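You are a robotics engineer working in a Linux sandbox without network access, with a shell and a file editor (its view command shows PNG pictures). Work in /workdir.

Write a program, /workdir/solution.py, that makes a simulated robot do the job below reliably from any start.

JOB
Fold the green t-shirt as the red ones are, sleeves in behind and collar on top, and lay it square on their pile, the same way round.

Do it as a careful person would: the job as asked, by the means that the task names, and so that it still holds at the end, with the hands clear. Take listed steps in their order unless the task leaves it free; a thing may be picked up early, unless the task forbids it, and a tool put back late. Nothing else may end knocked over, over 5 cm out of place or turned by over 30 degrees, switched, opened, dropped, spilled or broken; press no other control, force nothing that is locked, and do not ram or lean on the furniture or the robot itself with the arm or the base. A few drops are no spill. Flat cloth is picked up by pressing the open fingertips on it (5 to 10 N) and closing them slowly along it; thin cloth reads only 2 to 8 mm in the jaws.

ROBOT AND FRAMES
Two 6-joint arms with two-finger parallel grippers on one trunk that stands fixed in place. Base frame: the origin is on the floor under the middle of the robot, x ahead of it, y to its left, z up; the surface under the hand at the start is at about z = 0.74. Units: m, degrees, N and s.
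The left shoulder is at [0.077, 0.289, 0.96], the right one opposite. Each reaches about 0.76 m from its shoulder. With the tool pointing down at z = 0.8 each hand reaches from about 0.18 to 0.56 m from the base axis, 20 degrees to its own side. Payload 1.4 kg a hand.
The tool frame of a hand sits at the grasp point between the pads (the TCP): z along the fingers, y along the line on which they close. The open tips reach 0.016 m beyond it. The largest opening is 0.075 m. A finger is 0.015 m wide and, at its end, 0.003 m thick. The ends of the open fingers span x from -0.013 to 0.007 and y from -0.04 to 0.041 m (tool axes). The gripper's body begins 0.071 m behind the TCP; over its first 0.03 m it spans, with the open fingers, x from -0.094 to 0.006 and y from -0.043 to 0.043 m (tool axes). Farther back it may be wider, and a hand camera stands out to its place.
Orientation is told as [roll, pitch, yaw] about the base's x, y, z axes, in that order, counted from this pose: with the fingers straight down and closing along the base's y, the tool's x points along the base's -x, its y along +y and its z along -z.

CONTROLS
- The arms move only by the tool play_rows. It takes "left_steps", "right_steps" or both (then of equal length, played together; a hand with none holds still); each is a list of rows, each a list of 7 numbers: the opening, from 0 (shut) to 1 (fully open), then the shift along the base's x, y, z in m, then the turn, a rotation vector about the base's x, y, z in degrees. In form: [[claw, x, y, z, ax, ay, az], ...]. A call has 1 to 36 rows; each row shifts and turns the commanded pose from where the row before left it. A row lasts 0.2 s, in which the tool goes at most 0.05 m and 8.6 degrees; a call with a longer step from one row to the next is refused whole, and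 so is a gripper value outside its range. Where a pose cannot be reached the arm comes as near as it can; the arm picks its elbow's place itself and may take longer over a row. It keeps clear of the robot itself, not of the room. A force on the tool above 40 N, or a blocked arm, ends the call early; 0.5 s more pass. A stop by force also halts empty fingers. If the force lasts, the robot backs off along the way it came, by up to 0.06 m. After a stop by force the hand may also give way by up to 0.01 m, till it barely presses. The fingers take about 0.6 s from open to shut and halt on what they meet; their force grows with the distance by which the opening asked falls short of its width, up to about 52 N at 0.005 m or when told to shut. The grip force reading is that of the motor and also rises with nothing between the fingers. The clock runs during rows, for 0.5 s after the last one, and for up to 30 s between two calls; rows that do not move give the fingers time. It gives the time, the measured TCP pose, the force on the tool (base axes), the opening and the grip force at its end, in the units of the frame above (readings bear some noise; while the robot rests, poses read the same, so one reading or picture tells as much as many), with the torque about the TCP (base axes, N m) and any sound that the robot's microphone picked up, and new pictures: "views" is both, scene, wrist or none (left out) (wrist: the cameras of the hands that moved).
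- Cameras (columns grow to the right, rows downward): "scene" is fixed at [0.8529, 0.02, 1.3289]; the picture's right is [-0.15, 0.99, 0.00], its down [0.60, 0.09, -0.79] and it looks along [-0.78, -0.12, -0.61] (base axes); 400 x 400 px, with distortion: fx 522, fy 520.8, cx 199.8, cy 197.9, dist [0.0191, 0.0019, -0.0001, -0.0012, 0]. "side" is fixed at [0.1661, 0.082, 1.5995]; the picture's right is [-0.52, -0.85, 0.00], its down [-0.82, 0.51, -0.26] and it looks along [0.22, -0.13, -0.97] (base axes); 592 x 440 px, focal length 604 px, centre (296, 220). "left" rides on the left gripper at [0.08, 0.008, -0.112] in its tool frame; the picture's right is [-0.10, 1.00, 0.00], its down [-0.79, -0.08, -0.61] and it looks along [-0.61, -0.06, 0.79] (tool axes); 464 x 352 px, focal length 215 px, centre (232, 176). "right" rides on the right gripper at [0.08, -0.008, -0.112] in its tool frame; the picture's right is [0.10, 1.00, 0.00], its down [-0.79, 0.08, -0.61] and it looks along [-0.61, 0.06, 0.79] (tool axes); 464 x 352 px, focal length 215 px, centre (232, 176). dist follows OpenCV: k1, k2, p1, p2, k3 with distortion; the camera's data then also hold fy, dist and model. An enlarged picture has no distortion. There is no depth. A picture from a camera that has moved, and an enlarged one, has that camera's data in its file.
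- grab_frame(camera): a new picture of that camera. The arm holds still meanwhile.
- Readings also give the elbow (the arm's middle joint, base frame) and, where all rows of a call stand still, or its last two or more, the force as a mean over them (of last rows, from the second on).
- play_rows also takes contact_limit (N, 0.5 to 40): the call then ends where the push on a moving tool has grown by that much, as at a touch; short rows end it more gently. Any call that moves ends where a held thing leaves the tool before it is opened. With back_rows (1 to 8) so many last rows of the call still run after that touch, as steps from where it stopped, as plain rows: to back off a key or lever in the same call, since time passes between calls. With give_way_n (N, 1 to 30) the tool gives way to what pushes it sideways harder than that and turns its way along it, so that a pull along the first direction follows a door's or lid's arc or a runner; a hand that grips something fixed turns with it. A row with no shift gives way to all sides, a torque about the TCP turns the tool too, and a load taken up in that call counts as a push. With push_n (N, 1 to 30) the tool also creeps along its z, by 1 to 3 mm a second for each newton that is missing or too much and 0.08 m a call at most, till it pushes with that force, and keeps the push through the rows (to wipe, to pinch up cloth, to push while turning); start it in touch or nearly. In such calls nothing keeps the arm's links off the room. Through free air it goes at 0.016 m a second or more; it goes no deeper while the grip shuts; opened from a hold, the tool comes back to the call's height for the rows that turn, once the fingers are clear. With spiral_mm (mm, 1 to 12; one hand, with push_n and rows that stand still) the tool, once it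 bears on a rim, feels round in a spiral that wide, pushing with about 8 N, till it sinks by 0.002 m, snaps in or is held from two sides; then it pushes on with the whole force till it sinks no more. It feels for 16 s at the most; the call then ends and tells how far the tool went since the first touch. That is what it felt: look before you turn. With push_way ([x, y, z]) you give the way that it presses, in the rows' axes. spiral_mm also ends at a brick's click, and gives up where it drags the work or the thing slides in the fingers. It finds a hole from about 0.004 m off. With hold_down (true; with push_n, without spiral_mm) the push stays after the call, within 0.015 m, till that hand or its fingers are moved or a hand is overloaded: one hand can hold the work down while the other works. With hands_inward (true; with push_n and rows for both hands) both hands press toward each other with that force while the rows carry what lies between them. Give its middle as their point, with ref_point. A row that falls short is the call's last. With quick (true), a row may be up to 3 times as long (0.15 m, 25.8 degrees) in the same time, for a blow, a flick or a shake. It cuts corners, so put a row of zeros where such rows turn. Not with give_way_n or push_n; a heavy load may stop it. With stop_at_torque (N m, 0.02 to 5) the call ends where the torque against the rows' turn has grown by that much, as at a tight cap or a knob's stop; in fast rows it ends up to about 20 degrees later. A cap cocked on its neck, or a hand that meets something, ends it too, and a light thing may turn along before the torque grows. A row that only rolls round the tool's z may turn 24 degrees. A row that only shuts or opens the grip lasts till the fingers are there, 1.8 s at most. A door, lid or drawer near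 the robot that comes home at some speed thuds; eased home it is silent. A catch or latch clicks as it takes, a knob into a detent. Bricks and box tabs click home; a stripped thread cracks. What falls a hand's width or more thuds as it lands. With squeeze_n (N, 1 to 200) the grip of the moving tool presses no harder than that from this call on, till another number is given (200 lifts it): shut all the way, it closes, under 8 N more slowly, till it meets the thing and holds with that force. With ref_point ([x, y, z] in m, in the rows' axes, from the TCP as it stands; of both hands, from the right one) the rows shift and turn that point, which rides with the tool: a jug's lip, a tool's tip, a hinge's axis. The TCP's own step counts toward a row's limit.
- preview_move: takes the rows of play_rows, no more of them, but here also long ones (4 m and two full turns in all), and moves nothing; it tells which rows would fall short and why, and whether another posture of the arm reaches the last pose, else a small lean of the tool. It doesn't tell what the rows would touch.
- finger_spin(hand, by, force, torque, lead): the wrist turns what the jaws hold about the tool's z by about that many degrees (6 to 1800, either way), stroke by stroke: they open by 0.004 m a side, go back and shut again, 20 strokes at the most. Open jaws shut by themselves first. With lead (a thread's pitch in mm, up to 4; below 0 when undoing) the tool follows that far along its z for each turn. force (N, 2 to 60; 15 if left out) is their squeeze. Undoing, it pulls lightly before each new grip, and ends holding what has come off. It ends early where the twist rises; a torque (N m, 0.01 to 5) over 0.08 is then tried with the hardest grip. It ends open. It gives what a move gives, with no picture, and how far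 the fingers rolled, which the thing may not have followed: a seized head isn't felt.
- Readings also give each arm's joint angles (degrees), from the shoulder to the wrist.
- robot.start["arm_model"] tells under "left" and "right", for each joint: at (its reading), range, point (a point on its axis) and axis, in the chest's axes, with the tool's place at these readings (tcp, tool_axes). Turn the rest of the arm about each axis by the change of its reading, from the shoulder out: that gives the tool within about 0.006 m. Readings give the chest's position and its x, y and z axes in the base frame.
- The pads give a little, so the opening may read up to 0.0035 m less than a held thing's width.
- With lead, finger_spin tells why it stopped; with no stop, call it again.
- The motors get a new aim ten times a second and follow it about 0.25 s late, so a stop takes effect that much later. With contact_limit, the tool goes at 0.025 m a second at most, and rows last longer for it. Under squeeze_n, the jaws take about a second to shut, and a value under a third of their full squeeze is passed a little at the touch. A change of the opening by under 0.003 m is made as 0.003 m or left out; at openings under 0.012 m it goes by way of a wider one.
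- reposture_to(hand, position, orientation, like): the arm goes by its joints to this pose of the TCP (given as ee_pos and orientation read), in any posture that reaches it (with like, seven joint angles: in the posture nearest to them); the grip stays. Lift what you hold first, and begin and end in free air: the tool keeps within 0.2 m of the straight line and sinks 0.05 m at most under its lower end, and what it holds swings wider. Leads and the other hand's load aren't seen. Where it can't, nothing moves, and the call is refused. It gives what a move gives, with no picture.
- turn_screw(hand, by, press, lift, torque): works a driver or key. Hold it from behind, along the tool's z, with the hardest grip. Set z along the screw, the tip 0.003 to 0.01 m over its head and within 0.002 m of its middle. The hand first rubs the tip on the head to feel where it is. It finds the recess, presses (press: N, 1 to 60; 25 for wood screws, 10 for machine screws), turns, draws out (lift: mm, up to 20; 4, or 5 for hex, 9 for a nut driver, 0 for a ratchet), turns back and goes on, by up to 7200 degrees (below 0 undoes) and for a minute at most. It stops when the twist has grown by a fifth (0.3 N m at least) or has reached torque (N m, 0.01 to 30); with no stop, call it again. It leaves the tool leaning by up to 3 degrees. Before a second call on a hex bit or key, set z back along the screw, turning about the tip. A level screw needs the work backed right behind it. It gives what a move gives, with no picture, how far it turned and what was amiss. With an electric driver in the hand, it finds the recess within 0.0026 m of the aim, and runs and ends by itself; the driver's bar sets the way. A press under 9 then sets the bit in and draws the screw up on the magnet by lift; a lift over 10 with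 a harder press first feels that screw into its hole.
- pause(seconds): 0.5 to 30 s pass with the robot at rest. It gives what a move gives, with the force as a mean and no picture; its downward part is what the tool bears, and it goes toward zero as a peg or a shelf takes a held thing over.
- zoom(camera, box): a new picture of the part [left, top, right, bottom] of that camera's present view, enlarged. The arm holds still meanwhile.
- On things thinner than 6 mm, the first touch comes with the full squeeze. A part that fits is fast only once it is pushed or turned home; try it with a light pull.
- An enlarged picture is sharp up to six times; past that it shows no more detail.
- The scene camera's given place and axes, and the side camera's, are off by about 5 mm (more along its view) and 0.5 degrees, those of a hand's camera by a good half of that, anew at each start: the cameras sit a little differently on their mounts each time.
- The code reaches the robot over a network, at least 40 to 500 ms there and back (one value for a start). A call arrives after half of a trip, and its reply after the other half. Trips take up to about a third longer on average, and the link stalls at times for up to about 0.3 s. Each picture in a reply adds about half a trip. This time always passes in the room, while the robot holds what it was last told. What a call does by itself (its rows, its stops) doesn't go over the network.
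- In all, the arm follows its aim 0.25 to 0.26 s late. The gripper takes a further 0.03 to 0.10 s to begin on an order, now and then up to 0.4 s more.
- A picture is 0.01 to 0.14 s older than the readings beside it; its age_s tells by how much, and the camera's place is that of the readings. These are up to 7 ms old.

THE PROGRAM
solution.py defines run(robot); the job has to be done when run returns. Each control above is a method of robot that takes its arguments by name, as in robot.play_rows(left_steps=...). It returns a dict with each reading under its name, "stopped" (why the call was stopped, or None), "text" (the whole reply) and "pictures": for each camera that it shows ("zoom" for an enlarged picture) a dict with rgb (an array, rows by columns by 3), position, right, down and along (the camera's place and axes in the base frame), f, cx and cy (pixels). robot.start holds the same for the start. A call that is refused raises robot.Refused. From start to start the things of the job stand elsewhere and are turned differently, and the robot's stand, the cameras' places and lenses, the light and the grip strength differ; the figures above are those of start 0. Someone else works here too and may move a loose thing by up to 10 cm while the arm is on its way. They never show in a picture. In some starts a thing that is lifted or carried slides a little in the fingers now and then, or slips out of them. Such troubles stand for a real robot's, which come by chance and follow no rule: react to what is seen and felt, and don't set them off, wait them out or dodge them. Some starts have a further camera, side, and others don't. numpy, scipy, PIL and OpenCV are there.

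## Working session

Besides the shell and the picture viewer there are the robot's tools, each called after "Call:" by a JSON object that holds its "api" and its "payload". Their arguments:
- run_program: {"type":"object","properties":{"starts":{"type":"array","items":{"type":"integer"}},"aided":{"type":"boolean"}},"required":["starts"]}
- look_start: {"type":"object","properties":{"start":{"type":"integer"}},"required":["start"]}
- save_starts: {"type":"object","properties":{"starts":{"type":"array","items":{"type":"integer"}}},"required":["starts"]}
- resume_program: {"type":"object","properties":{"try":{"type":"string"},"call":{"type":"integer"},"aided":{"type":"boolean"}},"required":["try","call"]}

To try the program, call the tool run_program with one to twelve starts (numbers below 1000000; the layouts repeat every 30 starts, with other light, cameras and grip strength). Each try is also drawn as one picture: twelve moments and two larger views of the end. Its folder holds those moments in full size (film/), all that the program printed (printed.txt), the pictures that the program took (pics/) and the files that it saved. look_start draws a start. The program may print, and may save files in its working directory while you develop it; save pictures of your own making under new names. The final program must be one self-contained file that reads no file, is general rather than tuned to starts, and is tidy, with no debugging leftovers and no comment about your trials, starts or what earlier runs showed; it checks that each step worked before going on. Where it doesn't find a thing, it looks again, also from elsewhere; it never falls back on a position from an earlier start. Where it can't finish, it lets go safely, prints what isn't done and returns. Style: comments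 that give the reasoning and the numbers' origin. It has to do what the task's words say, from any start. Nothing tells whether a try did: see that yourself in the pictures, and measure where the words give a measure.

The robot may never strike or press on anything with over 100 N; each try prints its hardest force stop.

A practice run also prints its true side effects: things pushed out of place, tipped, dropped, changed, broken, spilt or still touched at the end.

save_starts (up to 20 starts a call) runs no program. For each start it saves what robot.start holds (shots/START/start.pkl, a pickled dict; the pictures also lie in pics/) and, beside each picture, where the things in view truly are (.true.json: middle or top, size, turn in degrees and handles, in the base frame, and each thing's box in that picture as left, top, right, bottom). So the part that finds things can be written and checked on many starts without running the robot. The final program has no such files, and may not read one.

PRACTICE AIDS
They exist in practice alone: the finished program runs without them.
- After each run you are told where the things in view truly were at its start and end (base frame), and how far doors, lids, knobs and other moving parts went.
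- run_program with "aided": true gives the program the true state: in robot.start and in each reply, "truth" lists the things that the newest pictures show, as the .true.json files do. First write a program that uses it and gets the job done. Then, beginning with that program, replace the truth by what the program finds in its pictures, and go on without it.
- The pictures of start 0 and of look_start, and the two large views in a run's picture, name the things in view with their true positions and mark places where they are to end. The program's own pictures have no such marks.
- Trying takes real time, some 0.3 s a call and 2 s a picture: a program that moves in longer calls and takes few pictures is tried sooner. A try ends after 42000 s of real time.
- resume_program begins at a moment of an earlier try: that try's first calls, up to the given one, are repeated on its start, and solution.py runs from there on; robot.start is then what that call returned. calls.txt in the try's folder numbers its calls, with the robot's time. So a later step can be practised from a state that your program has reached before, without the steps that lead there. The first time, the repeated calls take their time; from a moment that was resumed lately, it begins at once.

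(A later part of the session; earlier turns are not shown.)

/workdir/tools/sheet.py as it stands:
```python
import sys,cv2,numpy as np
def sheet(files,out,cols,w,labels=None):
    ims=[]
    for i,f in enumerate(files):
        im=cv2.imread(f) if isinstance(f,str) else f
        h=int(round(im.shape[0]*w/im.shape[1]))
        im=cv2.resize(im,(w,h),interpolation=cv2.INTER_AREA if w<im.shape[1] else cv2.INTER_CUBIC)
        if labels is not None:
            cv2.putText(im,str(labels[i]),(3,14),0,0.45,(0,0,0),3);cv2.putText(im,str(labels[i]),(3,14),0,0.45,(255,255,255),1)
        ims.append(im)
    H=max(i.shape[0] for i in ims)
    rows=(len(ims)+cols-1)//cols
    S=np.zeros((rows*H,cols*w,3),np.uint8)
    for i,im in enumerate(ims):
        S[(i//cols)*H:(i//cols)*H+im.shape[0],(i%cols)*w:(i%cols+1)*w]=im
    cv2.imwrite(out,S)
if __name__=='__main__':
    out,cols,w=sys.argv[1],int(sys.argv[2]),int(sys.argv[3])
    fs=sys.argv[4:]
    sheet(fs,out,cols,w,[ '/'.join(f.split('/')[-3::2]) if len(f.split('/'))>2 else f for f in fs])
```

```bash
cd /workdir && cat src/e_work.py
```

```text
# ---------------------------------------------------------------- the work place

# Postures for the first look round: high, low and far, with the wrist turned
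# each way, so that every joint's offset shows. They keep within 0.47 m of the
# robot's middle, since walls aren't known yet, and the hands 0.25 m apart.
LOOK_ROUND = np.array([
    [22, 10, 89, 79, 90, 6], [18, 24, 80, 70, 90, 30], [4, 10, 70, 85, 70, 100], [4, 30, 60, 86, 90, 110],
    [-10, 25, 70, 80, 65, 90], [-22, 8, 88, 82, 90, 35], [0, -11, 91, 80, 90, 0], [8, 40, 56, 60, 90, 0],
    [15, 22, 94, 60, 100, -35], [20, 10, 70, 85, 110, -70], [10, 20, 65, 85, 120, -90], [10, 30, 60, 86, 90, -110],
    [-15, 23, 76, 72, 90, -40], [20, 5, 88, 84, 90, 20]], float)
PRESS = 7           # N on the cloth, the middle of what the task names
HOVER = 0.08        # the fingertips travel this high, clear of a heap
OPENING = 0.4       # 30 mm, which gathers a small fold and not a bunch
UPRIGHT = (0, 0)


class Outlooks:
    """The postures from which a hand can look at the table, to choose from."""

    def __init__(self, rig, hand, sample):
        self.rig, self.hand, shapes = rig, hand, []
        for out, z in itertools.product((0.2, 0.28, 0.36, 0.44, 0.52), (0.92, 0.99, 1.06, 1.13)):
            q = rig.reach(hand, at(SHOULDER[hand] + [out, 0, 0], z), 0)
            wrists = [(90, 0), (90, 45), (90, -45), (90, 90), (90, -90), (65, 90), (115, -90), (45, 90), (135, -90)]
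            shapes += [np.r_[0, q[1:4], wrist] for wrist in wrists if q is not None]
        p0, R0 = forward(hand, sample.q)
        poses = [forward(hand, q) for q in shapes]
        C = np.array([p + R @ R0.T @ (sample.C - p0) for p, R in poses]) - SHOULDER[hand]
        R = np.array([R @ R0.T @ sample.R for _, R in poses])
        swings = np.arange(-70, 71, 10)
        self.q = np.vstack([np.add(shapes, [swing, 0, 0, 0, 0, 0]) for swing in swings])
        self.C = np.vstack([C @ rz(-SIDE[hand] * swing).T for swing in swings]) + SHOULDER[hand]
        self.R = np.vstack([rz(-SIDE[hand] * swing) @ R for swing in swings])
        self.K = sample.K
        self.free = cv2.erode(cv2.fillPoly(np.ones_like(sample.free), [View.GRIPPER], 0), disc(14), borderValue=0)

    def best(self, xy, have, other):
        """The posture that adds most to how well the points are seen, and how well that is."""
        sight = np.c_[xy, np.full(len(xy), TABLE)] - self.C[:, None]
        h = sight @ self.R @ self.K.T
        u, v = np.moveaxis((h[..., :2] / np.maximum(h[..., 2:], 0.01)).astype(int), -1, 0)
        well = self.free[v.clip(0, len(self.free) - 1), u.clip(0, self.free.shape[1] - 1)] * (h[..., 2] > 0)
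        well = np.maximum(have, well * (0.5 + 0.5 / (1 + 2 * (sight[..., :2]**2).sum(2) / sight[..., 2]**2)))
        travel = np.abs(self.q - self.rig.aim[self.hand]).max(1)
        for k in np.argsort(travel / 3000 - well.mean(1)):
            if self.rig.allowed(self.hand, self.q[k]) and gap({self.hand: self.q[k], OTHER[self.hand]: other}) > 0.1:
                return self.q[k], well[k]
        raise Trouble("no place to look from")


class Bench:
    """The robot at its table: looking, pinching and carrying."""

    def __init__(self, robot):
        self.rig = rig = Rig(robot)
        rig.reset(dict.fromkeys(HANDS, LOOK_ROUND[0]))
        views = []
        for q in LOOK_ROUND:
            rig.move({hand: [q] for hand in HANDS}, 0.45, dict.fromkeys(HANDS, OPENING), rest=1)
            views += [rig.view(hand) for hand in HANDS]
        count = rig.calibrate(views + [rig.view(name) for name in ("scene", "side") if name in robot.start["pictures"]])
        self.table = find_table(views)
        self.pile = find_pile(views, Grid((0.5, 0), (0.6, 1), 0.004), TABLE + 0.03)
        # A wall may stand at any side of the table but those which the robot reaches over.
        for k in range(4):
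            normal = way(self.table.yaw + 90 * k)
            point = self.table.centre - normal * self.table.size[k % 2] / 2
            if min((SHOULDER[hand][:2] - point) @ normal for hand in HANDS) > 0.2:
                rig.walls.append((point, normal))
        self.outlooks = {hand: Outlooks(rig, hand, next(v for v in views if v.camera == hand)) for hand in HANDS}
        self.grid = Grid((0.45, 0), (0.42, 0.75), 0.003)
        self.top = TopView(views, self.grid, slant=1)
        trace("room", count, rig.shift, vars(self.table), vars(self.pile), views=views, x=rig.calibration.x, table=self.table, pile=self.pile)
        self.touch_table()

    def touch_table(self):
        """Pictures leave the fingertips' height some millimetres in doubt; a touch settles it."""
        rig, spots = self.rig, {}
        xy = self.grid.xy[::8, ::8].reshape(-1, 2).astype(float)
        room = np.minimum(self.table.depth(xy), -self.pile.depth(xy))
        room = np.minimum(room, norm(xy - self.top.outline.mean(0)) - 0.17)
        for hand in HANDS:
            merit = np.minimum(room, 0.12) - 0.3 * norm(xy - SHOULDER[hand][:2] - [0.33, -0.08 * SIDE[hand]])
            merit[[any(norm(p - spot.xy) < 0.28 for spot in spots.values()) for p in xy]] = -9
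            k = merit.argmax()
            found = self.spots(hand, Grip(xy[k], heading(xy[k] - SHOULDER[hand][:2]), 30))
            if found and room[k] > 0.03 and rig.keep_apart({h: [s.above(0)] for h, s in {**spots, hand: found[0]}.items()}):
                spots[hand] = found[0]
        rig.move({hand: [spot.above(HOVER), spot.above(0.025)] for hand, spot in spots.items()}, 0.35)
        rig.move({hand: [spot.above(-0.018)] for hand, spot in spots.items()}, 0.025, rest=1)
        for hand, spot in spots.items():
            miss = rig.tip(hand)[2] - rig.tip(hand, spot.above(0))[2]
            trace("touch", hand, spot.xy, spot.tilt, miss)
            rig.shift[hand][2] -= np.clip(miss, -0.015, 0.015)
        rig.move({hand: [spot.above(HOVER)] for hand, spot in spots.items()}, 0.35)

    def views_of(self, xy, hands):
        """Pictures from where the points xy are seen best."""
        rig, views, well = self.rig, [], np.zeros(len(xy))
        for _ in range(3):
            postures = dict(rig.aim, **{hand: PARKED for hand in hands})
            for hand in sorted(hands, key=lambda hand: norm(xy.mean(0) - SHOULDER[hand][:2])):
                postures[hand], well = self.outlooks[hand].best(xy, well, postures[OTHER[hand]])
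            rig.travel({hand: postures[hand] for hand in hands}, dict.fromkeys(hands, OPENING), rest=1)
            views += [rig.view(hand) for hand in hands]
            if (well > 0).mean() > 0.95:
                break
        return views

    def look(self, xy, hands=HANDS, z=TABLE + 0.003, tag="look"):
        """A top view of the shirt, which is expected about the points xy."""
        views = self.views_of(xy, hands)
        top = TopView(views, self.grid, z)
        if len(hands) == 2 and len(top.unseen()) > 4:
            views += self.views_of(np.vstack([top.unseen()[::3], top.rim[::12]]), hands)
            top = TopView(views, self.grid, z)
        trace(tag, len(views), round(top.area, 4), views=views, outline=top.outline, z=z, tips={h: self.rig.tip(h) for h in HANDS})
        self.top = top
        return top

    def spots(self, hand, grip):
        """The ways in which a hand can stand for a grip, best first. The tilt is across the
        closing line, so that both tips lie on the cloth; beyond 40 degrees the camera would too."""
        out, found = heading(grip.xy - SHOULDER[hand][:2]), []
        for turn, half in itertools.product(np.linspace(-grip.stray, grip.stray, 2 * math.ceil(grip.stray / 15) + 1), (-180, 0, 180)):
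            yaw = out + wrap(grip.yaw + turn - out, 180) + half
            if abs(yaw - out) > WRIST_TURN + 5:
                continue
            tilt, _ = self.rig.least_tilt(hand, at(grip.xy, grip.z + 0.02), lambda tilt: stance(yaw, tilt * way(yaw)), 0, 40)
            if tilt is not None:
                spot = Spot(self.rig, hand, grip, yaw, tilt + 2 * (tilt > 0), abs(turn) + tilt)
                found += [spot] * spot.possible()
        return sorted(found, key=lambda spot: spot.cost)

    def route(self, spot, stations):
        """Postures for stations, each a point, a turn since the pinch and a lean."""
        return [self.rig.reach(spot.hand, point, spot.yaw + turn, lean) for point, turn, lean in stations]

    def plan(self, grips, stations):
        """Spots for the grips from which the hands can go through their stations, or None."""
        options = []
        for hand, grip in grips.items():
            options.append([])
            for spot in self.spots(hand, grip)[:8]:
                route = self.route(spot, stations[hand])
                if any(q is None for q in route):
                    break
                point, turn, _ = stations[hand][-1]
                twist = max(0, abs(spot.yaw + turn - heading(point - SHOULDER[hand])) - WRIST_TURN)
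                options[-1].append((spot.cost + grip.strict * twist, spot, [spot.above(HOVER), spot.above(0), *route]))
        for choice in sorted(itertools.product(*options), key=lambda choice: sum(cost for cost, _, _ in choice))[:30]:
            routes = {spot.hand: route for _, spot, route in choice}
            over = {hand: route[0] for hand, route in routes.items()}
            if gap(dict(self.rig.aim, **over)) > CLEAR and self.rig.keep_apart(routes, over):
                return {spot.hand: spot for _, spot, _ in choice}
        return None

    def hover(self, spots):
        """Goes over the spots and moves them to where the hands' own cameras now show the cloth."""
        rig = self.rig
        rig.travel({hand: spot.above(HOVER) for hand, spot in spots.items()}, {hand: spot.grip.opening for hand, spot in spots.items()}, rest=1)
        views = {hand: rig.view(hand) for hand in spots}
        drifts = {hand: self.top.drift(views[hand], spot.xy) for hand, spot in spots.items()}
        trace("hover", drifts, {h: rig.lag(h) for h in spots}, views=list(views.values()), marks=[s.xy for s in spots.values()], outline=self.top.outline)
        for hand, (shift, differs) in drifts.items():
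            # In free air the arms end within 6 mm of their aim; far more would make the way down a blow.
            if norm(rig.lag(hand)) > 0.016:
                raise Trouble("a hand doesn't get over the cloth")
            if norm(shift) > 0.025 or differs > 0.12:
                raise Trouble("the cloth isn't where it was seen")
            spots[hand] = spots[hand].moved(shift)

    def pinch(self, spots):
        """Presses the open fingertips on the cloth and closes them slowly along it."""
        rig, rows = self.rig, {}
        self.hover(spots)
        for hand, spot in spots.items():
            # The last steps are short, since a touch at more than 3 cm/s is a knock.
            rows[hand] = [spot.above(height) for height in (0.05, 0.028, 0.015, 0.007, 0.002, -0.002)]
            push = strain(hand, rows[hand][-1], [0, 0, -PRESS])
            rows[hand] += [rows[hand][-1] + share * push for share in [0.2, 0.5, *np.linspace(0.75, 1.1, 7)]]
        closing = np.r_[[1] * 9, 0.75, 0.5, 0.25, 0, 0, 0]
        rig.play(rows, {hand: closing * spot.grip.opening for hand, spot in spots.items()})
        trace("pinched", {h: (rig.tip(h), s.xy, round(s.yaw), float(s.tilt), float(rig.width(h))) for h, s in spots.items()})
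        if not all(rig.holds(hand) for hand in spots):
            self.let_go(spots, {hand: [(at(spot.xy, spot.grip.z + 0.003), 0, UPRIGHT)] for hand, spot in spots.items()})
            raise Trouble("the fingers missed the cloth")

    def carry(self, spots, stations, speed):
        self.rig.move({hand: self.route(spot, stations[hand]) for hand, spot in spots.items()}, speed)

    def let_go(self, spots, stations, away=(0, 0)):
        """Opens at the last station, then draws the fingers off by `away` and up."""
        rows = {}
        for hand, spot in spots.items():
            point, turn, lean = stations[hand][-1]
            steps = ((0, 0.001), (0, 0.002), (0.15, 0.004), (0.6, 0.012), (1, 0.035), (1, 0.07), (1, 0.11))
            rows[hand] = [self.rig.aim[hand]]
            for share, rise in steps:
                # The drawing off is given up where it would take the hand out of its room.
                fits = [q for q in self.route(spot, [(point + at(np.multiply(away, share * k), rise), turn, lean) for k in (1, 0)])
                        if q is not None and np.abs(q - rows[hand][-1]).max() < 22]
                rows[hand].append(fits[0] if fits else rows[hand][-1])
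        self.rig.play({hand: route[1:] for hand, route in rows.items()}, {hand: spot.grip.opening for hand, spot in spots.items()})

    def stand_back(self):
        """Sets down whatever is held and parks both arms, however they were left."""
        rig = self.rig
        drops = {hand: TABLE + 0.09 - rig.tip(hand)[2] for hand in HANDS if rig.holds(hand) and rig.tip(hand)[2] > TABLE + 0.1}
        if drops:
            rig.shove(drops)
        rig.shove(dict.fromkeys(HANDS, 0.005), 0.6)
        rig.shove({hand: max(0, TABLE + 0.16 - rig.tip(hand)[2]) for hand in HANDS})
        for hand in sorted(HANDS, key=lambda hand: -rig.tip(hand)[2]):
            rig.reset({hand: PARKED})


class Grip:
    """A place to pinch, with the fingers closing across `yaw` or up to `stray` off that.
    `strict` says how bad it is if the wrist can't turn all the way with the cloth."""

    def __init__(self, xy, yaw, stray=90, z=TABLE, opening=OPENING, strict=0.5):
        self.xy, self.yaw, self.stray, self.z, self.opening, self.strict = xy, yaw, stray, z, opening, strict


class Spot:
    """A grip with the hand's stance over it."""

    def __init__(self, rig, hand, grip, yaw, tilt, cost):
        self.rig, self.hand, self.grip, self.xy, self.yaw, self.tilt, self.cost = rig, hand, grip, grip.xy, yaw, tilt, cost

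    def above(self, height):
        """The posture with the tips' lower corner (10 mm off their middle) so high above the point."""
        p = at(self.xy, self.grip.z + height + 0.01 * math.sin(math.radians(self.tilt)))
        most = self.tilt if height <= 0.02 else self.tilt + 12
        return self.rig.least_tilt(self.hand, p, lambda tilt: stance(self.yaw, tilt * way(self.yaw)), self.tilt, most)[1]

    def possible(self):
        return all(self.above(height) is not None for height in (0, -0.02, 0.02, 0.028, 0.05, HOVER))

    def moved(self, shift):
        """This spot shifted, as far as the arm can follow."""
        for share, more in itertools.product((1, 0.5), (0, 5)):
            spot = Spot(self.rig, self.hand, self.grip, self.yaw, self.tilt + more, self.cost)
            spot.xy = self.xy + share * shift
            if spot.possible():
                return spot
        return self
```

```bash
cd /workdir && cat src/f_job.py exp/e8.py tools/mk.sh tools/dev.py
```

```text
# ---------------------------------------------------------------- the job

UPRIGHT = (0, 0)
INSET = 0.015       # a corner is pinched this far inside its tip
FOLD_LINE = 0.088   # the side folds lie this far from the middle
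OPT = {}


def area(box, step=0.06):
    """Points all over a Box."""
    u, v = (np.linspace(-side / 2, side / 2, int(side / step) + 2) for side in box.size)
    return box.world(np.dstack(np.meshgrid(u, v)).reshape(-1, 2))


class Job(Bench):
    def __init__(self, robot):
        super().__init__(robot)
        self.lay_out()

    def lay_out(self):
        corners = self.table.corners()
        self.middle = float(np.clip(0, self.pile.centre[1] + 0.42, corners[:, 1].max() - 0.28))
        self.front = corners[:, 0].min()
        self.field = Box((0.46, self.middle), 0, (0.5, 0.52))

    def corner_grip(self, tip):
        inward, _ = self.top.inward(tip)
        return Grip(tip + INSET * inward, heading(inward))

    def lay_way(self, points, span, end, drop, lead):
        """Stations up to the top and down again, for cloth that hangs `drop` from two hands `span` apart.
        They end at x = `end`, the right hand `lead` ahead of the left along the cloth."""
        start, across = (points["left"] + points["right"]) / 2, points["left"] - points["right"]
        turn = wrap(90 - heading(across))
        far, high = min(0.72, end + drop + 0.06), drop + 0.035
        width = math.sqrt(max(span**2 - lead**2, 0.01))
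        up, down = {}, {}
        for hand, side in SIDE.items():
            def station(centre, z, share, width, slope):
                ahead = -side * lead / 2 * share * np.array([-math.cos(math.radians(slope)), 0, math.sin(math.radians(slope))])
                point = at(centre + side * width / 2 * way(90 - turn * (1 - share)), TABLE + z) + ahead
                return point, turn * share, UPRIGHT
            peak = np.array([far, self.middle])
            up[hand] = [(at(points[hand], TABLE + 0.06), 0, UPRIGHT),
                        station(start + 0.25 * (peak - start), 0.17, 0.4, min(norm(across), width), 90),
                        station(start + 0.65 * (peak - start), 0.1 + 0.55 * high, 0.85, width - 0.03, 90),
                        station(peak, high, 1, width + 0.015, 90)]
            down[hand] = [station([far + (end - far) * gone, self.middle], 0.009 + (high - 0.009) * left, 1, width + more, slope)
                          for gone, left, more, slope in ((0.05, 0.88, 0.012, 90), (0.25, 0.66, 0.012, 75), (0.5, 0.42, 0.012, 55),
                                                          (0.75, 0.2, 0.008, 35), (0.9, 0.06, 0.003, 15), (1, 0, -0.002, 0))]
        return up, down

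    def lay(self, spots, points, span, end, drop, lead=0):
        """Lifts the held cloth, draws it taut and lays it toward the robot, so that the table drags it flat."""
        rig = self.rig
        up, down = self.lay_way(points, span, end, drop, lead)
        self.carry(spots, up, 0.3)
        for _ in range(5):
            told, got = (norm(rig.tip("left", q["left"]) - rig.tip("right", q["right"]))
                         for q in (rig.aim, {hand: rig.posture(hand) for hand in HANDS}))
            trace("stretch", round(told, 3), round(got, 3), [float(rig.width(h)) for h in HANDS])
            if told - got > 0.02 or not self.holding(HANDS):
                break
            span += 0.03
            wider = {hand: way[-1:] for hand, way in self.lay_way(points, span, end, drop, lead)[0].items()}
            if any(self.route(spots[hand], wider[hand])[0] is None for hand in HANDS):
                break
            self.carry(spots, wider, 0.15)
        taut = self.lay_way(points, got, end, drop, lead)[1]
        if all(q is not None for hand in HANDS for q in self.route(spots[hand], taut[hand])):
            down = taut
        self.carry(spots, down, 0.24)
        self.let_go(spots, down, np.array([-0.012, 0]))

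    def plan_lay(self, grips, span, end, drop, lead=0):
        up, down = self.lay_way({hand: grip.xy for hand, grip in grips.items()}, span, end, drop, lead)
        return self.plan(grips, {hand: up[hand] + down[hand] for hand in HANDS})

    def pinch_and_lay(self, grips, span, end, drop, lead=0):
        spots = self.plan_lay(grips, span, end, drop, lead)
        if not spots:
            trace("no plan", {h: g.xy for h, g in grips.items()})
            return False
        if self.pinch(spots):
            self.lay(spots, {hand: spot.xy for hand, spot in spots.items()}, span, end, drop, lead)
        else:
            self.let_go(spots, {hand: [(at(spot.xy, TABLE + 0.003), 0, UPRIGHT)] for hand, spot in spots.items()}, np.zeros(2))
        return True

    def spread(self, attempt):
        """Hangs the shirt from its farthest tip, trails it out on the table, takes what hung lowest and lays it down by both."""
        rig, top = self.rig, self.top
        reach = norm(top.rim - top.grid.xy[top.shirt].mean(0))
        tips = [k for k in np.argsort(-reach) if reach[k] >= np.roll(reach, 8 - k)[:17].max()]
        high, end = np.array([0.52, self.middle + 0.11]), np.array([0.3, self.middle - 0.27])
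        along = unit(end - high)
        for k, hand in itertools.product(np.roll(tips, -attempt), HANDS[::-1]):
            grip = self.corner_grip(top.rim[k])
            flip = np.array([1, 1]) if hand == "right" else np.array([1, -1])
            H, E = ((p - [0, self.middle]) * flip + [0, self.middle] for p in (high, end))
            up = [(at(grip.xy, TABLE + 0.08), 0, UPRIGHT), (at((grip.xy + H) / 2, TABLE + 0.3), 0, UPRIGHT), (at(H, TABLE + 0.53), 0, UPRIGHT)]
            down = [(at(H + (E - H) * gone, TABLE + z), 0, UPRIGHT) for gone, z in ((0.1, 0.42), (0.25, 0.3), (0.5, 0.21), (0.75, 0.15), (1, 0.1))]
            rig.travel({OTHER[hand]: PARKED})
            spots = self.plan({hand: grip}, {hand: up + down})
            if spots:
                break
        else:
            raise Trouble("the shirt lies out of reach")
        other, along = OTHER[hand], unit(E - H)
        if self.pinch(spots):
            self.carry(spots, {hand: up}, 0.35)
            self.carry(spots, {hand: down}, 0.3)
            top = self.look(area(Box(E - 0.31 * along, heading(along), (0.38, 0.26))), [other], tag="trail")
            low = top.rim[(norm(top.rim - E) * ((top.rim - E) @ along < 0)).argmax()]
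            grip, span = self.corner_grip(low), norm(low - E)
            points = {hand: E, other: grip.xy}
            way_up, way_down = self.lay_way(points, span, 0.27, 0.33, 0)
            second = self.plan({other: grip}, {other: way_up[other][:1]})
            if self.holding([hand]) and second and self.pinch(second):
                self.lay({**spots, **second}, points, span, 0.27, 0.33)
                return
            if second:
                self.let_go(second, {other: way_up[other][:1]}, np.zeros(2))
        self.let_go(spots, {hand: [(rig.tip(hand), 0, UPRIGHT)]}, np.zeros(2))

    def lay_by_side(self, lie):
        """Lays the shirt across, with its collar to the right, by the sleeve and the hem corner of one side."""
        found = []
        for side, sign in ((1, "+"), (-1, "-")):
            hem, tip = lie.hem_corner(side), lie.sleeve_tip(side)
            if hem is None or tip is None or lie.shows("side" + sign) < 0.3:
                continue
            if lie.shows("sleeve" + sign) + lie.shows("shoulder" + sign, "neck" + sign) > 0.65 and 0.24 < norm(hem - tip) < 0.42:
                # With the collar to the right, side 1 is the far one; brought near, it turns the shirt over.
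                flips = side > 0
                face_up = (lie.print_shows() > 0.001) != flips
                sharp = max(self.top.inward(hem)[1], self.top.inward(tip)[1])
                found.append((sharp - face_up, side, hem, tip))
        for _, side, hem, tip in sorted(found, key=lambda option: option[0]):
            trace("side", side, hem, tip)
            if self.pinch_and_lay({"left": self.corner_grip(hem), "right": self.corner_grip(tip)}, 0.3, 0.265, 0.42, OPT["lead"]):
                return True
        return False

    def lay_by_hem(self, lie):
        corners = [lie.hem_corner(side) for side in (1, -1)]
        if any(p is None for p in corners) or lie.shows("hem+", "hem-") + lie.shows("side+", "side-") < 0.7:
            return False
        return any(self.pinch_and_lay(dict(zip(HANDS, map(self.corner_grip, pair))), 0.25, 0.25, 0.42)
                   for pair in sorted((corners, corners[::-1]), key=lambda pair: -pair[0][1]))

    def turn_over(self, lie):
        """Turns the face-up shirt over by one of its fold lines, so that the side beyond falls on its back."""
        places = {"left": np.array([0.022, FOLD_LINE]), "right": np.array([0.382, FOLD_LINE])}
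        fits = {hand: lie.near(place) for hand, place in places.items()}
        points = {hand: fits[hand].world(place) for hand, place in places.items()}
        span = norm(points["left"] - points["right"])
        trace("turn_over?", round(lie.print_shows(), 4), [round(f.share, 2) for f in fits.values()], round(span, 3), points)
        if lie.print_shows() < 0.001 or min(fit.share for fit in fits.values()) < 0.65 or span < 0.315:
            return False
        line = heading(points["left"] - points["right"])
        grips = {hand: Grip(points[hand], line, 90, opening=OPT["line"]) for hand in HANDS}
        return self.pinch_and_lay(grips, 0.335, max(0.262, self.front + 0.025), 0.33)

    def fold(self, grips, ends, rise, z, lean):
        """Carries the pinched edge over an arc to `ends` and lets it go there."""
        stations, travel = {}, unit(sum(ends[hand] - grip.xy for hand, grip in grips.items()))
        for hand, grip in grips.items():
            chord = ends[hand] - grip.xy
            stations[hand] = [(at(grip.xy + chord * (1 - math.cos(a)) / 2, TABLE + z * min(1, a) + rise * norm(chord) / 2 * math.sin(a)),
                               0, -travel * lean * max(0, a / math.pi * 1.5 - 0.5))
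                              for a in np.radians([30, 60, 90, 120, 150, 180])]
        spots = self.plan(grips, stations)
        if not spots:
            trace("no plan", {h: g.xy for h, g in grips.items()})
            return False
        self.pinch(spots)
        self.carry(spots, stations, 0.14)
        trace("folded", {h: (self.rig.tip(h), ends[h], float(self.rig.width(h))) for h in spots})
        snap(self.rig, "fold", ["scene"])
        self.let_go(spots, stations, 0.03 * travel)
        return True

    def fold_far_side(self, lie):
        """Folds the far side and its sleeve onto the back, square to the near fold."""
        rim = lie.local(self.top.rim)
        near = rim[(turned(self.top.normals, -lie.yaw)[:, 1] < -0.9) & (rim[:, 0] > 0.04) & (rim[:, 0] < 0.37) & (rim[:, 1] < 0)]
        slope, offset = np.polyfit(*near.T, 1)
        edge = Box(lie.world([0, offset]), lie.yaw + math.degrees(math.atan(slope)), (0, 0))
        trace("near fold", round(offset, 3), round(offset + 0.4 * slope, 3), "rough", round(np.std(near[:, 1] - offset - slope * near[:, 0]), 4))
        hem = lie.near(HEM_CORNER).world(HEM_CORNER + [0.018, -OPT["inset"]])
        sleeve = self.corner_grip(lie.sleeve_tip(1))
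        grips = {"left": Grip(hem, lie.yaw + OPT["rib"], 90), "right": Grip(sleeve.xy, sleeve.yaw)}
        ends = {}
        for hand, grip in grips.items():
            u, v = edge.local(grip.xy)
            ends[hand] = edge.world([u + 0.004 * -SIDE[hand], 2 * 0.18 - v + 0.012])
        return self.fold(grips, ends, 0.8, 0.012, OPT["lean"])

    def outline_box(self, yaw):
        """The rectangle that the folded shirt fills, turned about `yaw`."""
        top = self.top
        off = wrap(np.degrees(np.arctan2(top.normals[:, 1], top.normals[:, 0])) - yaw, 90)
        turn = np.median(off)
        for _ in range(3):
            turn = off[np.abs(off - turn) < 12].mean()
        box = Box(top.rim.mean(0), yaw + turn, (0, 0))
        rim, out = box.local(top.rim), turned(top.normals, -box.yaw)
        low, high = (np.array([np.median(rim[sign * out[:, k] > 0.8, k]) for k in (0, 1)]) for sign in (-1, 1))
        return Box(box.world((low + high) / 2), box.yaw, high - low)

    def fold_in_half(self, strip):
        """Folds the collar's end over to the hem."""
        end = OPT["end"]
        half = strip.size[0] / 2
        grip = Grip(strip.world([end * (half - 0.018), 0]), strip.yaw + 90, 15, TABLE + 0.002, 0.5)
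        goal = strip.world([-end * (half - 0.018 + (0.0 if end > 0 else -0.035)), 0])
        for hand in HANDS[::-1]:
            self.rig.travel({OTHER[hand]: PARKED})
            if self.fold({hand: grip}, {hand: goal}, OPT["rise"], 0.022, 35):
                return True
        return False

    def look_at_pile(self):
        views = self.views_of(area(Box(self.pile.centre, self.pile.yaw, self.pile.size + 0.06)), ["right"])
        pile = find_pile(views, Grid(self.pile.centre, 0.25, 0.002), TABLE + 0.032)
        trace("pile", vars(pile), views=views, outline=pile.corners(), z=TABLE + 0.032)
        self.pile = pile

    def onto_pile(self, bundle, collar_up):
        """Takes the folded shirt by the middle of its fold and lays it on the pile, collar first."""
        pile, length = self.pile, bundle.size[0]
        inset = OPT["carry"]
        grip = Grip(bundle.world([inset - length / 2, 0]), bundle.yaw + 90, 0, TABLE + 0.005, 0.6, strict=5)
        turn = wrap(pile.yaw - bundle.yaw + 180 * (not collar_up))
        level, radius = TABLE + 0.042 + 0.014, length - inset
        hinge, end = bundle.world([length / 2, 0]), pile.world([inset - length / 2 - 0.004, 0])
        ahead = way(pile.yaw)
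        up = [(at(hinge - way(bundle.yaw) * radius * math.cos(a), TABLE + 0.01 + radius * math.sin(a)), 0, UPRIGHT) for a in np.radians([20, 45, 70])]
        up += [(at(hinge, TABLE + radius + 0.1), 0, UPRIGHT), (at((hinge + end + radius * ahead) / 2, level + radius + 0.06), turn / 2, UPRIGHT),
               (at(end + (radius + 0.02) * ahead, level + radius + 0.04), turn, UPRIGHT)]
        down = [(at(end + ahead * (radius + 0.012) * (1 - math.cos(a)), level + (radius - 0.008) * math.sin(a)), turn, UPRIGHT)
                for a in np.radians([88, 75, 60, 45, 30, 15, 0])]
        self.rig.travel({"left": PARKED})
        spots = self.plan({"right": grip}, {"right": up + down})
        if not spots:
            return False
        self.pinch(spots)
        self.carry(spots, {"right": up[:4]}, 0.18)
        snap(self.rig, "carry")
        self.carry(spots, {"right": up[4:]}, 0.18)
        self.carry(spots, {"right": down}, 0.14)
        trace("carried", self.rig.tip("right"), end, float(self.rig.width("right")))
        self.let_go(spots, {"right": down}, -0.02 * ahead)
        return True
@guarded
def run(robot):
    V=variant(robot)
    OPT.update(lead=(0.05,0.02)[V%2],line=(0.4,0.55)[V//2%2],inset=(0.010,0.018)[V//4%2],rib=(0,90)[V//8%2],lean=(45,20)[V//16%2],end=(1,1,-1)[V%3],rise=(0.75,0.45,0.6)[V%3],carry=(0.012,0.025)[V//3%2])
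    J=Job(robot);trace('variant',OPT)
    J.look(area(Box(J.top.outline.mean(0),0,(0.3,0.3))),tag='heap')
    tries=0
    for n in range(6):
        lie=find_lies(J.top)[0];trace('lie',round(lie.merit,2),round(lie.yaw),round(J.top.area,3))
        if lie.merit>0.35 and J.top.area>0.05:
            if J.turn_over(lie): break
            done=J.lay_by_side(lie) or J.lay_by_hem(lie)
        else: done=False
        if not done: J.spread(tries);tries+=1
        J.look(area(J.field),tag='laid')
    else: return
    J.look(area(Box(J.field.centre-[0.04,0],0,(0.42,0.5))),tag='over')
    lie=find_lies(J.top)[0];trace('lie',round(lie.merit,2),round(lie.yaw),round(J.top.area,3))
    if not J.fold_far_side(lie): return
    J.look(area(Box(J.field.centre-[0.08,0],0,(0.3,0.5))),z=TABLE+0.007,tag='strip')
    strip=J.outline_box(lie.yaw);trace('box',vars(strip))
    if not J.fold_in_half(strip): return
    J.look(area(Box(strip.world([-0.1*OPT['end'],0]),0,(0.32,0.32))),z=TABLE+0.012,tag='half')
    bundle=J.outline_box(strip.yaw+(180 if OPT['end']>0 else 0));trace('box',vars(bundle))
    J.look_at_pile()
    J.onto_pile(bundle,OPT['end']>0)
    J.look(area(Box(J.pile.centre,J.pile.yaw,(0.3,0.26))),['right'],z=TABLE+0.055,tag='end')
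#!/bin/bash
# usage: mk.sh exp/file.py   (dev build: src/*.py + harness + experiment)
cd /workdir; (echo "import os;os.environ['OPENBLAS_NUM_THREADS']='1'"; cat src/*.py tools/dev.py "$@") > solution.py; python3 -c "import ast;ast.parse(open('solution.py').read())"; date


# ======================= development harness (not part of the final program)
import time, pickle, os, traceback
cv2.setNumThreads(1)
np.set_printoptions(precision=3, suppress=True, linewidth=200)
_T0 = time.time()
_N = [0]
def log(*a):
    with open('log.txt', 'a') as f: print(*a, file=f)
def _plain(v):
    if isinstance(v, dict): return {k: _plain(x) for k, x in v.items()}
    if isinstance(v, (list, tuple)): return [_plain(x) for x in v]
    if type(v).__module__ in ('numpy', 'builtins') : return v
    return {'__cls__': type(v).__name__, **{k: _plain(x) for k, x in vars(v).items() if k not in ('robot', 'xy', 'reply')}}
def trace(tag, *a, **data):
    log('   #', tag, *a)
    if data:
        with open(f'tr_{_N[0]:03d}_{tag}.pkl', 'wb') as f: pickle.dump(_plain(dict(data, truth=_TR[0], call=_N[0])), f)
_TR = [None]
class Recorder:
    def __init__(s, robot): s._r = robot; s.start = robot.start; s.Refused = robot.Refused; s._truth(robot.start)
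    def _truth(s, r):
        for t in r.get('truth') or []:
            if 'green' in t['name'] and t != _TR[0]:
                _TR[0] = t; log('   T', {k: t.get(k) for k in ('own_corners', 'neck', 'lies_open', 'top_z')})
    def __getattr__(s, name):
        def call(**kw):
            r = getattr(s._r, name)(**kw); _N[0] += 1
            o = f"{_N[0]} [{r.get('time', 0):.1f}|{time.time()-_T0:.0f}] {name}"
            if name == 'play_rows':
                for h in HANDS:
                    if h + '_steps' in kw: o += f" {h[0]}{len(kw[h+'_steps'])}:{np.array(r[h+'_ee_pos'])} F{r[h+'_ft_force']} w{r[h+'_gripper_width']}"
            for k, v in r.items():
                if k not in ('stopped', 'text', 'time', 'pictures', 'truth', 'chest position', 'chest axes', 'arm_model', 'stops so far', 'taken') and not k.startswith(('left_', 'right_')) and 'joints allow' not in k: o += f' |!! {k}: {v}'
            if r.get('stopped'): o += ' STOPPED'
            log(o); s._truth(r)
            return r
        return call

def snap(rig,tag,cams=('scene','side')):
    for c in cams:
        if c in rig.robot.start['pictures']:
            cv2.imwrite(f's_{_N[0]:03d}_{tag}_{c}.jpg',rig.robot.grab_frame(camera=c)['pictures'][c]['rgb'][...,::-1])
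def variant(robot):
    p=robot.start['left_ee_pos']
    m=re.search(r'start(\d+)',os.getcwd())
    return int(m.group(1)) if m else int(round(abs(p[0])*1e4+abs(p[1])*1e4))
def guarded(f):
    def run(robot):
        try: f(Recorder(robot))
        except Exception as e:
            log(traceback.format_exc());print('EXC',repr(e)[:80])
    return run
```

```bash
cd /workdir && cat tools/mock.py tools/off.py tools/lib.py tools/tops.py
```

```text
# kinematic stand-in for the robot: catches crashes, refused rows and unreachable poses. usage: mock.py room_id
import sys,os,shutil
src=open('/workdir/solution.py').read()
os.makedirs('/tmp/mock',exist_ok=True);shutil.rmtree('/tmp/mock');os.makedirs('/tmp/mock');os.chdir('/tmp/mock')
exec(compile(src,'/workdir/solution.py','exec'))
Calibration.SAG=0;Calibration.fit=lambda s,v:([s.place(x) for x in v],1000)[1]
LAY={'0':((0.41,-0.431),0,(0.44,0.03)),'2':((0.51,-0.73),0,(0.47,-0.3)),'9':((0.36,-0.48),0,(0.33,-0.03)),'27':((0.46,-0.73),0,(0.48,-0.35)),
 '10':((0.126,-0.595),-45,(0.39,-0.32)),'16':((0.725,-0.08),45,(0.45,0.225)),'25':((0.80,-0.15),45,(0.54,0.12)),'20':((0.731,0.41),90,(0.32,0.36))}
class Mock:
    class Refused(Exception): pass
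    def __init__(s,lay):
        c,yaw,heap=LAY[lay];s.pile=Box(c,yaw,(0.229,0.189));s.table=Box(s.pile.world([0.185,0.35]),yaw,(0.8,1.12))
        s.g=Grid((0.5,0),1.2,0.003);s.shape=np.array([[.1,0],[.05,.09],[-.04,.11],[-.12,.02],[-.08,-.07],[.04,-.12]])+heap
        s.cmd={h:forward(h,np.array([30,15,85,78,90,30.])) for h in HANDS};s.w={h:0.075 for h in HANDS};s.t=0;s.span=0.5;s.hold={h:0 for h in HANDS};s.paint();s.start=s.reply(HANDS)
    def paint(s):
        im=np.zeros(s.g.shape+(3,),np.uint8)+np.uint8([120,118,115]);im[s.g.fill(s.table.corners())>0]=(200,160,105)
        im[s.g.fill(s.pile.corners())>0]=(150,55,55);im[s.g.fill(Box(s.pile.world([-.04,0]),s.pile.yaw,(.09,.03)).corners())>0]=(220,220,215)
        im[s.g.fill(s.shape)>0]=(60,92,60)
        if getattr(s,'print_',None) is not None: im[s.g.fill(s.print_)>0]=(220,220,215)
        s.im=im
    def actual(s,h):
        p,R=s.cmd[h];low=(p+R@TIP)[2]-0.01*math.hypot(R[0,2],R[1,2])
        if all(s.hold.values()):
            d=s.cmd[OTHER[h]][0]-p;over=norm(d)-s.span
            if over>0 and inverse(h,p+unit(d)*over/2,R) is not None: p=p+unit(d)*over/2
        return p+[0,0,max(0,TABLE-low)],R
    def pic(s,h):
        p,R=s.actual(h);k=SIDE[h]
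        along=unit(R@[-0.61,-0.06*k,0.79]);right=unit(R@[-0.1*k,1,0]);right=unit(right-along*(right@along));down=np.cross(along,right)
        C=p+R@[0.08,0.008*k,-0.112];K=np.array([[215,0,231.5],[0,215,175.5],[0,0,1]]);x,y=s.g.corner-C[:2]
        A=np.array([[0,-s.g.step,x],[-s.g.step,0,y],[0,0,TABLE-C[2]]])
        rgb=cv2.warpPerspective(s.im,K@np.array([right,down,along])@A,(464,352))
        return dict(rgb=rgb,position=C,right=right,down=down,along=along,f=215,cx=232,cy=176)
    def reply(s,cams=()):
        r=dict(time=s.t,stopped=None,text='',pictures={h:s.pic(h) for h in cams})
        for h in HANDS:
            p,R=s.actual(h);q=inverse(h,p,R)
            r[h+'_ee_pos']=p;r[h+'_joint angles']=np.insert(q,2,0);r[h+'_gripper_width']=s.w[h];r[h+'_ft_force']=[0,0,0]
        return r
    def grab_frame(s,camera): return s.reply([camera])
    def preview_move(s,**kw): return dict(text='fine')
    def pause(s,seconds): s.t+=seconds;return s.reply()
    def play_rows(s,views='none',quick=False,**kw):
        st={h:np.array(kw[h+'_steps']) for h in HANDS if h+'_steps' in kw};n={len(v) for v in st.values()};assert len(n)==1;n=n.pop();assert 1<=n<=36
        for i in range(n):
            for h,v in st.items():
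                r=v[i];m=3 if quick else 1;assert 0<=r[0]<=1 and norm(r[1:4])<=0.05*m and norm(r[4:])<=8.6*m,r
                p,R=s.cmd[h];s.cmd[h]=(p+r[1:4],Rotation.from_rotvec(r[4:],degrees=True).as_matrix()@R)
                q=inverse(h,*s.cmd[h])
                if q is None or (q<LOW-.01).any() or (q>HIGH+.01).any(): print('!! out of range',h,i,q,s.cmd[h][0])
                if r[0]>0.05: s.w[h]=r[0]*0.075;s.hold[h]=0
                elif s.w[h]>0.004: s.hold[h]=s.cmd[h][0][2]<0.84;s.w[h]=0.003*s.hold[h];s.span=max(0.3,norm(s.cmd['left'][0]-s.cmd['right'][0])+0.05)
                c,rad=body(h,inverse(h,*s.actual(h)))
                if (c[3:,2]-rad[3:]).min()<TABLE-0.005: print('!! low',h,(c[:,2]-rad).round(3))
            g=gap({h:inverse(h,*s.actual(h)) for h in HANDS})
            if g<0.01: print('!! arms near',round(g,3),_N[0],i)
        s.t+=n*0.2+0.6
        return s.reply(list(st) if views!='none' else ())
M=Mock(sys.argv[1])
variant=lambda r:int(os.environ.get('V',0))
_tr=trace
def trace(tag,*a,**d):
    _tr(tag,*a)
    if tag=='pinched': mock_hook(M,a,d);M.paint()
def mock_hook(M,a,d):
    import inspect
    fr={f.function:f.frame for f in inspect.stack()};J=fr['pinch'].f_locals['self'];y=J.middle;M.print_=None
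    def up(b): M.shape=b.world(FLAT);M.print_=Box(b.world(PRINT),0,(.05,.05)).corners()
    if 'spread' in fr:
        M.n=getattr(M,'n',0)+1
        if M.n%2: M.shape=np.array([[.5,0.08],[.46,.12],[.3,-.2],[.44,-.05]])+[0,y]
        else: b=Box((0.14,y+0.11),-55,(0,0));M.shape=np.vstack([b.world(FLAT[1:6]),[[0.27,y-0.22]]])
    elif 'lay_by_side' in fr: up(Box((0.44,y+0.2),-85,(0,0)))
    elif 'lay_by_hem' in fr: up(Box((0.2,y),3,(0,0)))
    elif 'turn_over' in fr: M.b=b=Box((max(0.35,M.table.corners()[:,0].min()+.11),y+0.2),-90,(0,0));M.shape=b.world(np.c_[FLAT[:,0],FLAT[:,1].clip(-0.088)])
    elif 'fold_far_side' in fr: M.shape=M.b.world(np.c_[FLAT[:,0],FLAT[:,1].clip(-0.088,0.09)])
    elif 'fold_in_half' in fr: M.shape=Box(M.b.world([0.21-0.11*OPT['end'],0]),0,(0.18,0.22)).corners()
    elif 'onto_pile' in fr: M.shape=M.pile.corners()
try: run(M)
finally:
    if len(sys.argv)>2: print(open('log.txt').read())
    print('time',M.t,'calls',_N[0],'cpu',time.process_time())
# offline Job from a run folder (no robot): job(folder), job.load_top(trace)
exec(open('/workdir/tools/tops.py').read().split("if __name__")[0])
class Still:
    def __init__(s):
        s.start={}
        for h in HANDS: s.start[h+'_joint angles']=np.insert(PARKED,2,0);s.start[h+'_gripper_width']=0
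def job(folder):
    d=load(glob.glob(folder+'/tr_*_room.pkl')[0])
    J=Job.__new__(Job);J.rig=rig=Rig(Still());rig.calibration.x=d['x'];rig.shift={h:rig.calibration.shift(h) for h in HANDS}
    J.table,J.pile=d['table'],d['pile']
    for k in range(4):
        normal = way(J.table.yaw + 90 * k);point = J.table.centre - normal * J.table.size[k % 2] / 2
        if min((SHOULDER[hand][:2] - point) @ normal for hand in HANDS) > 0.2: rig.walls.append((point, normal))
    J.grid=Grid((0.45, 0), (0.42, 0.75), 0.003);J.room_views=d['views'];J.lay_out()
    return J
def load_top(J,f):
    d=load(f);J.top=TopView(d['views'],J.grid,d.get('z',TABLE+0.003));return J.top
import os,glob,pickle,sys
os.environ['OPENBLAS_NUM_THREADS']='1'
for _f in sorted(glob.glob('/workdir/src/*.py')): exec(compile(open(_f).read(),_f,'exec'))
sys.path.insert(0,'/workdir/tools')
from sheet import sheet
np.set_printoptions(precision=3,suppress=True,linewidth=200)
def log(*a): print(*a)
def trace(*a,**k): pass
def revive(v):
        d={k:revive(x) for k,x in v.items()}
        if '__cls__' in d:
            c=globals().get(d.pop('__cls__'))
            if c is None: return d
            o=c.__new__(c);o.__dict__.update(d)
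            if c is Grid: o.xy=o.to_xy(np.dstack(np.meshgrid(np.arange(o.shape[1]),np.arange(o.shape[0])))).astype(np.float32)
            return o
        return d
    if isinstance(v,list): return [revive(x) for x in v]
    return v
def load(f): return revive(pickle.load(open(f,'rb')))
# usage: tops.py out cols width glob...  : top-view mosaics of trace files with outline and truth
exec(open('/workdir/tools/lib.py').read())
def mosaic(views,g,z=TABLE+0.003):
    acc=np.zeros(g.shape+(3,),np.float32);W=np.zeros(g.shape,np.float32)
    for v in views:
        w=v.sees(g,2.2,z)/((0.2+v.slant(g)**2)*(v.C[2]-z))**4
        wood=colours(v)[...,2]>0
        gain=np.float32([215,170,115])/np.median(v.rgb[wood],axis=0) if wood.sum()>500 else 1
        acc+=v.warp(v.rgb,g,z)*gain*w[...,None];W+=w
    return (acc/(W[...,None]+1e-9)).clip(0,255).astype(np.uint8)[...,::-1].copy()
def draw(f,centre=None,half=(0.3,0.36),step=0.0018):
    d=load(f);views=d['views']
    o=d.get('outline')
    if centre is None: centre=(o.max(0)+o.min(0))/2 if o is not None and len(o) else (0.42,0)
    g=Grid(centre,half,step);im=mosaic(views,g,d.get('z',TABLE+0.003));P=lambda p:tuple(np.round(g.to_px(p)).astype(int).tolist())
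    for x in np.arange(0,1,0.1):
        for y in np.arange(-1,1,0.1): cv2.circle(im,P([x,y]),2 if abs(y)<1e-6 and abs(x-.4)<1e-6 else 1,(60,60,60),-1)
    if o is not None and len(o): cv2.polylines(im,[np.round(g.to_px(o)).astype(np.int32)],True,(255,255,0),1)
    t=d.get('truth')
    if t:
        for k,p in enumerate(t['own_corners']): cv2.circle(im,P(p),4,(0,0,255) if k<2 else (255,0,0),2)
        cv2.circle(im,P(t['neck']),4,(255,0,255),2)
    for h,p in d.get('tips',{}).items():
        if p[2]<0.95: cv2.drawMarker(im,P(p),(0,255,255),0,10,2)
    for poly in d.get('lines',[]): cv2.polylines(im,[np.round(g.to_px(poly)).astype(np.int32)],False,(0,255,255),1)
    for p in d.get('marks',[]): cv2.drawMarker(im,P(p),(255,255,255),1,8,1)
    return im
if __name__=='__main__':
    fs=[f for a in sys.argv[4:] for f in sorted(glob.glob(a))]
    sheet([draw(f) for f in fs],sys.argv[1],int(sys.argv[2]),int(sys.argv[3]),[f.split('start')[1].replace('tr_','')[:-4] for f in fs])
```

```bash
cd /workdir && ls runs | tail -15; ls runs/012_start0 | head -80; python3 tools/tops.py v/a.png 4 1600 'runs/012_start0/tr_*_heap.pkl' 'runs/012_start0/tr_*_trail.pkl' 'runs/012_start0/tr_*_laid.pkl' 'runs/012_start0/tr_*_over.pkl' 'runs/012_start0/tr_*_strip.pkl'
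```

```text
011_start1
011_start21
011_start3
012_start0
012_start11
012_start12
012_start13
012_start14
012_start17
012_start18
012_start22
012_start27
012_start28
012_start29
012_start7
calls.txt
film
film.png
log.txt
pics
printed.txt
s_062_fold_scene.jpg
solution.py
tr_016_room.pkl
tr_020_heap.pkl
tr_022_hover.pkl
tr_026_trail.pkl
tr_027_hover.pkl
tr_034_laid.pkl
tr_035_hover.pkl
tr_042_laid.pkl
tr_043_hover.pkl
tr_051_laid.pkl
tr_052_hover.pkl
tr_059_over.pkl
tr_060_hover.pkl
tr_069_strip.pkl
```

View /workdir/v/a.png

```text
read_image /workdir/v/a.png failed: ret.returncode=1, ret.stderr=b'convert: the picture is 6400x2664 pixels; each side may be at most 4096\n'
```

View /workdir/start0/pics/000_scene.png

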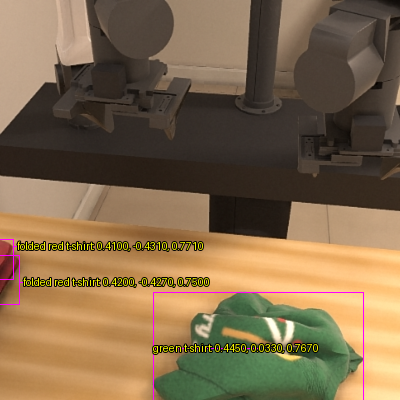

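```bash
cd /workdir && python3 tools/tops.py v/a.png 4 400 'runs/012_start0/tr_*_heap.pkl' 'runs/012_start0/tr_*_trail.pkl' 'runs/012_start0/tr_*_laid.pkl' 'runs/012_start0/tr_*_over.pkl' 'runs/012_start0/tr_*_strip.pkl'; cat runs/012_start0/log.txt | grep -v '   T' | cut -c1-170 | sed -n 17,120p | grep '#' 
```

```text
   # room 1405 {'left': array([ 0.011, -0.008, -0.002]), 'right': array([ 0.004, -0.007, -0.001])} {'centre': array([ 0.588, -0.08 ]), 'yaw': 0, 'size': array([0.8 , 1.12
   # touch left [0.39  0.318] 0 -0.003650761676976866
   # touch right [ 0.39  -0.234] 0 -0.0034603174039133933
   # variant {'lead': 0.05, 'line': 0.4, 'inset': 0.01, 'rib': 0, 'lean': 45, 'end': 1, 'rise': 0.75, 'carry': 0.012}
   # heap 2 0.0337
   # lie 0.27 63 0.034
   # hover
   # pinched {'right': (array([ 0.502, -0.072,  0.741]), array([ 0.499, -0.077]), 95, 0.0, 0.0035)}
   # trail 1 0.0326
   # hover
   # pinched {'left': (array([0.42 , 0.085, 0.741]), array([0.42 , 0.086]), -103, 0.0, 0.0029)}
   # stretch 0.406 0.398 [0.0026, 0.0032]
   # stretch 0.436 0.426 [0.0026, 0.0032]
   # stretch 0.466 0.442 [0.0026, 0.0034]
   # laid 2 0.093
   # lie 0.62 171 0.093
   # turn_over? 0.0 [np.float64(0.92), np.float64(0.02)] 0.355 {'left': array([ 0.506, -0.133]), 'right': array([ 0.155, -0.085])}
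   # hover
   # pinched {'left': (array([0.541, 0.091, 0.741]), array([0.542, 0.09 ]), 36, 4.0, 0.0027), 'right': (array([ 0.508, -0.181,  0.741]), array([ 0.506, -0.182]), -50, 0.0
   # stretch 0.265 0.261 [0.0026, 0.0016]
   # stretch 0.295 0.285 [0.0026, 0.0016]
   # stretch 0.325 0.3 [0.0026, 0.0016]
   # laid 2 0.1213
   # lie 0.82 5 0.121
   # turn_over? 0.0068 [np.float64(0.92), np.float64(0.78)] 0.321 {'left': array([0.263, 0.087]), 'right': array([0.582, 0.115])}
   # no plan {'left': array([0.263, 0.087]), 'right': array([0.582, 0.115])}
   # side -1 [ 0.255 -0.146] [ 0.577 -0.178]
   # hover
   # pinched {'left': (array([ 0.264, -0.131,  0.744]), array([ 0.266, -0.136]), 42, 0.0, 0.0046), 'right': (array([ 0.572, -0.161,  0.743]), array([ 0.571, -0.164]), -50
   # stretch 0.315 0.312 [0.0027, 0.003]
   # stretch 0.345 0.326 [0.0027, 0.003]
   # stretch 0.375 0.339 [0.0027, 0.003]
   # laid 2 0.1356
   # lie 1.01 -84 0.136
   # turn_over? 0.0062 [np.float64(0.97), np.float64(0.91)] 0.335 {'left': array([0.509, 0.176]), 'right': array([ 0.532, -0.159])}
   # hover
   # pinched {'left': (array([0.507, 0.173, 0.74 ]), array([0.509, 0.176]), -86, 0.0, 0.0018), 'right': (array([ 0.53 , -0.16 ,  0.741]), array([ 0.532, -0.159]), 94, 0.0
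   # stretch 0.35 0.348 [0.0016, 0.0029]
   # stretch 0.38 0.372 [0.0016, 0.0029]
   # stretch 0.41 0.38 [0.0016, 0.0029]
   # over 2 0.1057
   # lie 0.91 -88 0.106
   # near fold -0.077 -0.086 rough 0.0006
   # hover
   # pinched {'left': (array([0.47 , 0.188, 0.74 ]), array([0.476, 0.188]), -88, 0.0, 0.0026), 'right': (array([ 0.567, -0.111,  0.743]), array([ 0.566, -0.111]), -12, 14
   # folded {'left': (array([0.41 , 0.188, 0.751]), array([0.41 , 0.191]), 0.0024), 'right': (array([ 0.334, -0.114,  0.761]), array([ 0.328, -0.118]), 0.0034)}
   # strip 4 0.1118
   # box {'centre': array([ 0.677, -0.385]), 'yaw': np.float64(-87.55025760914356), 'size': array([0.449, 0.37 ])}
   # no plan {'right': array([ 0.686, -0.592])}
```

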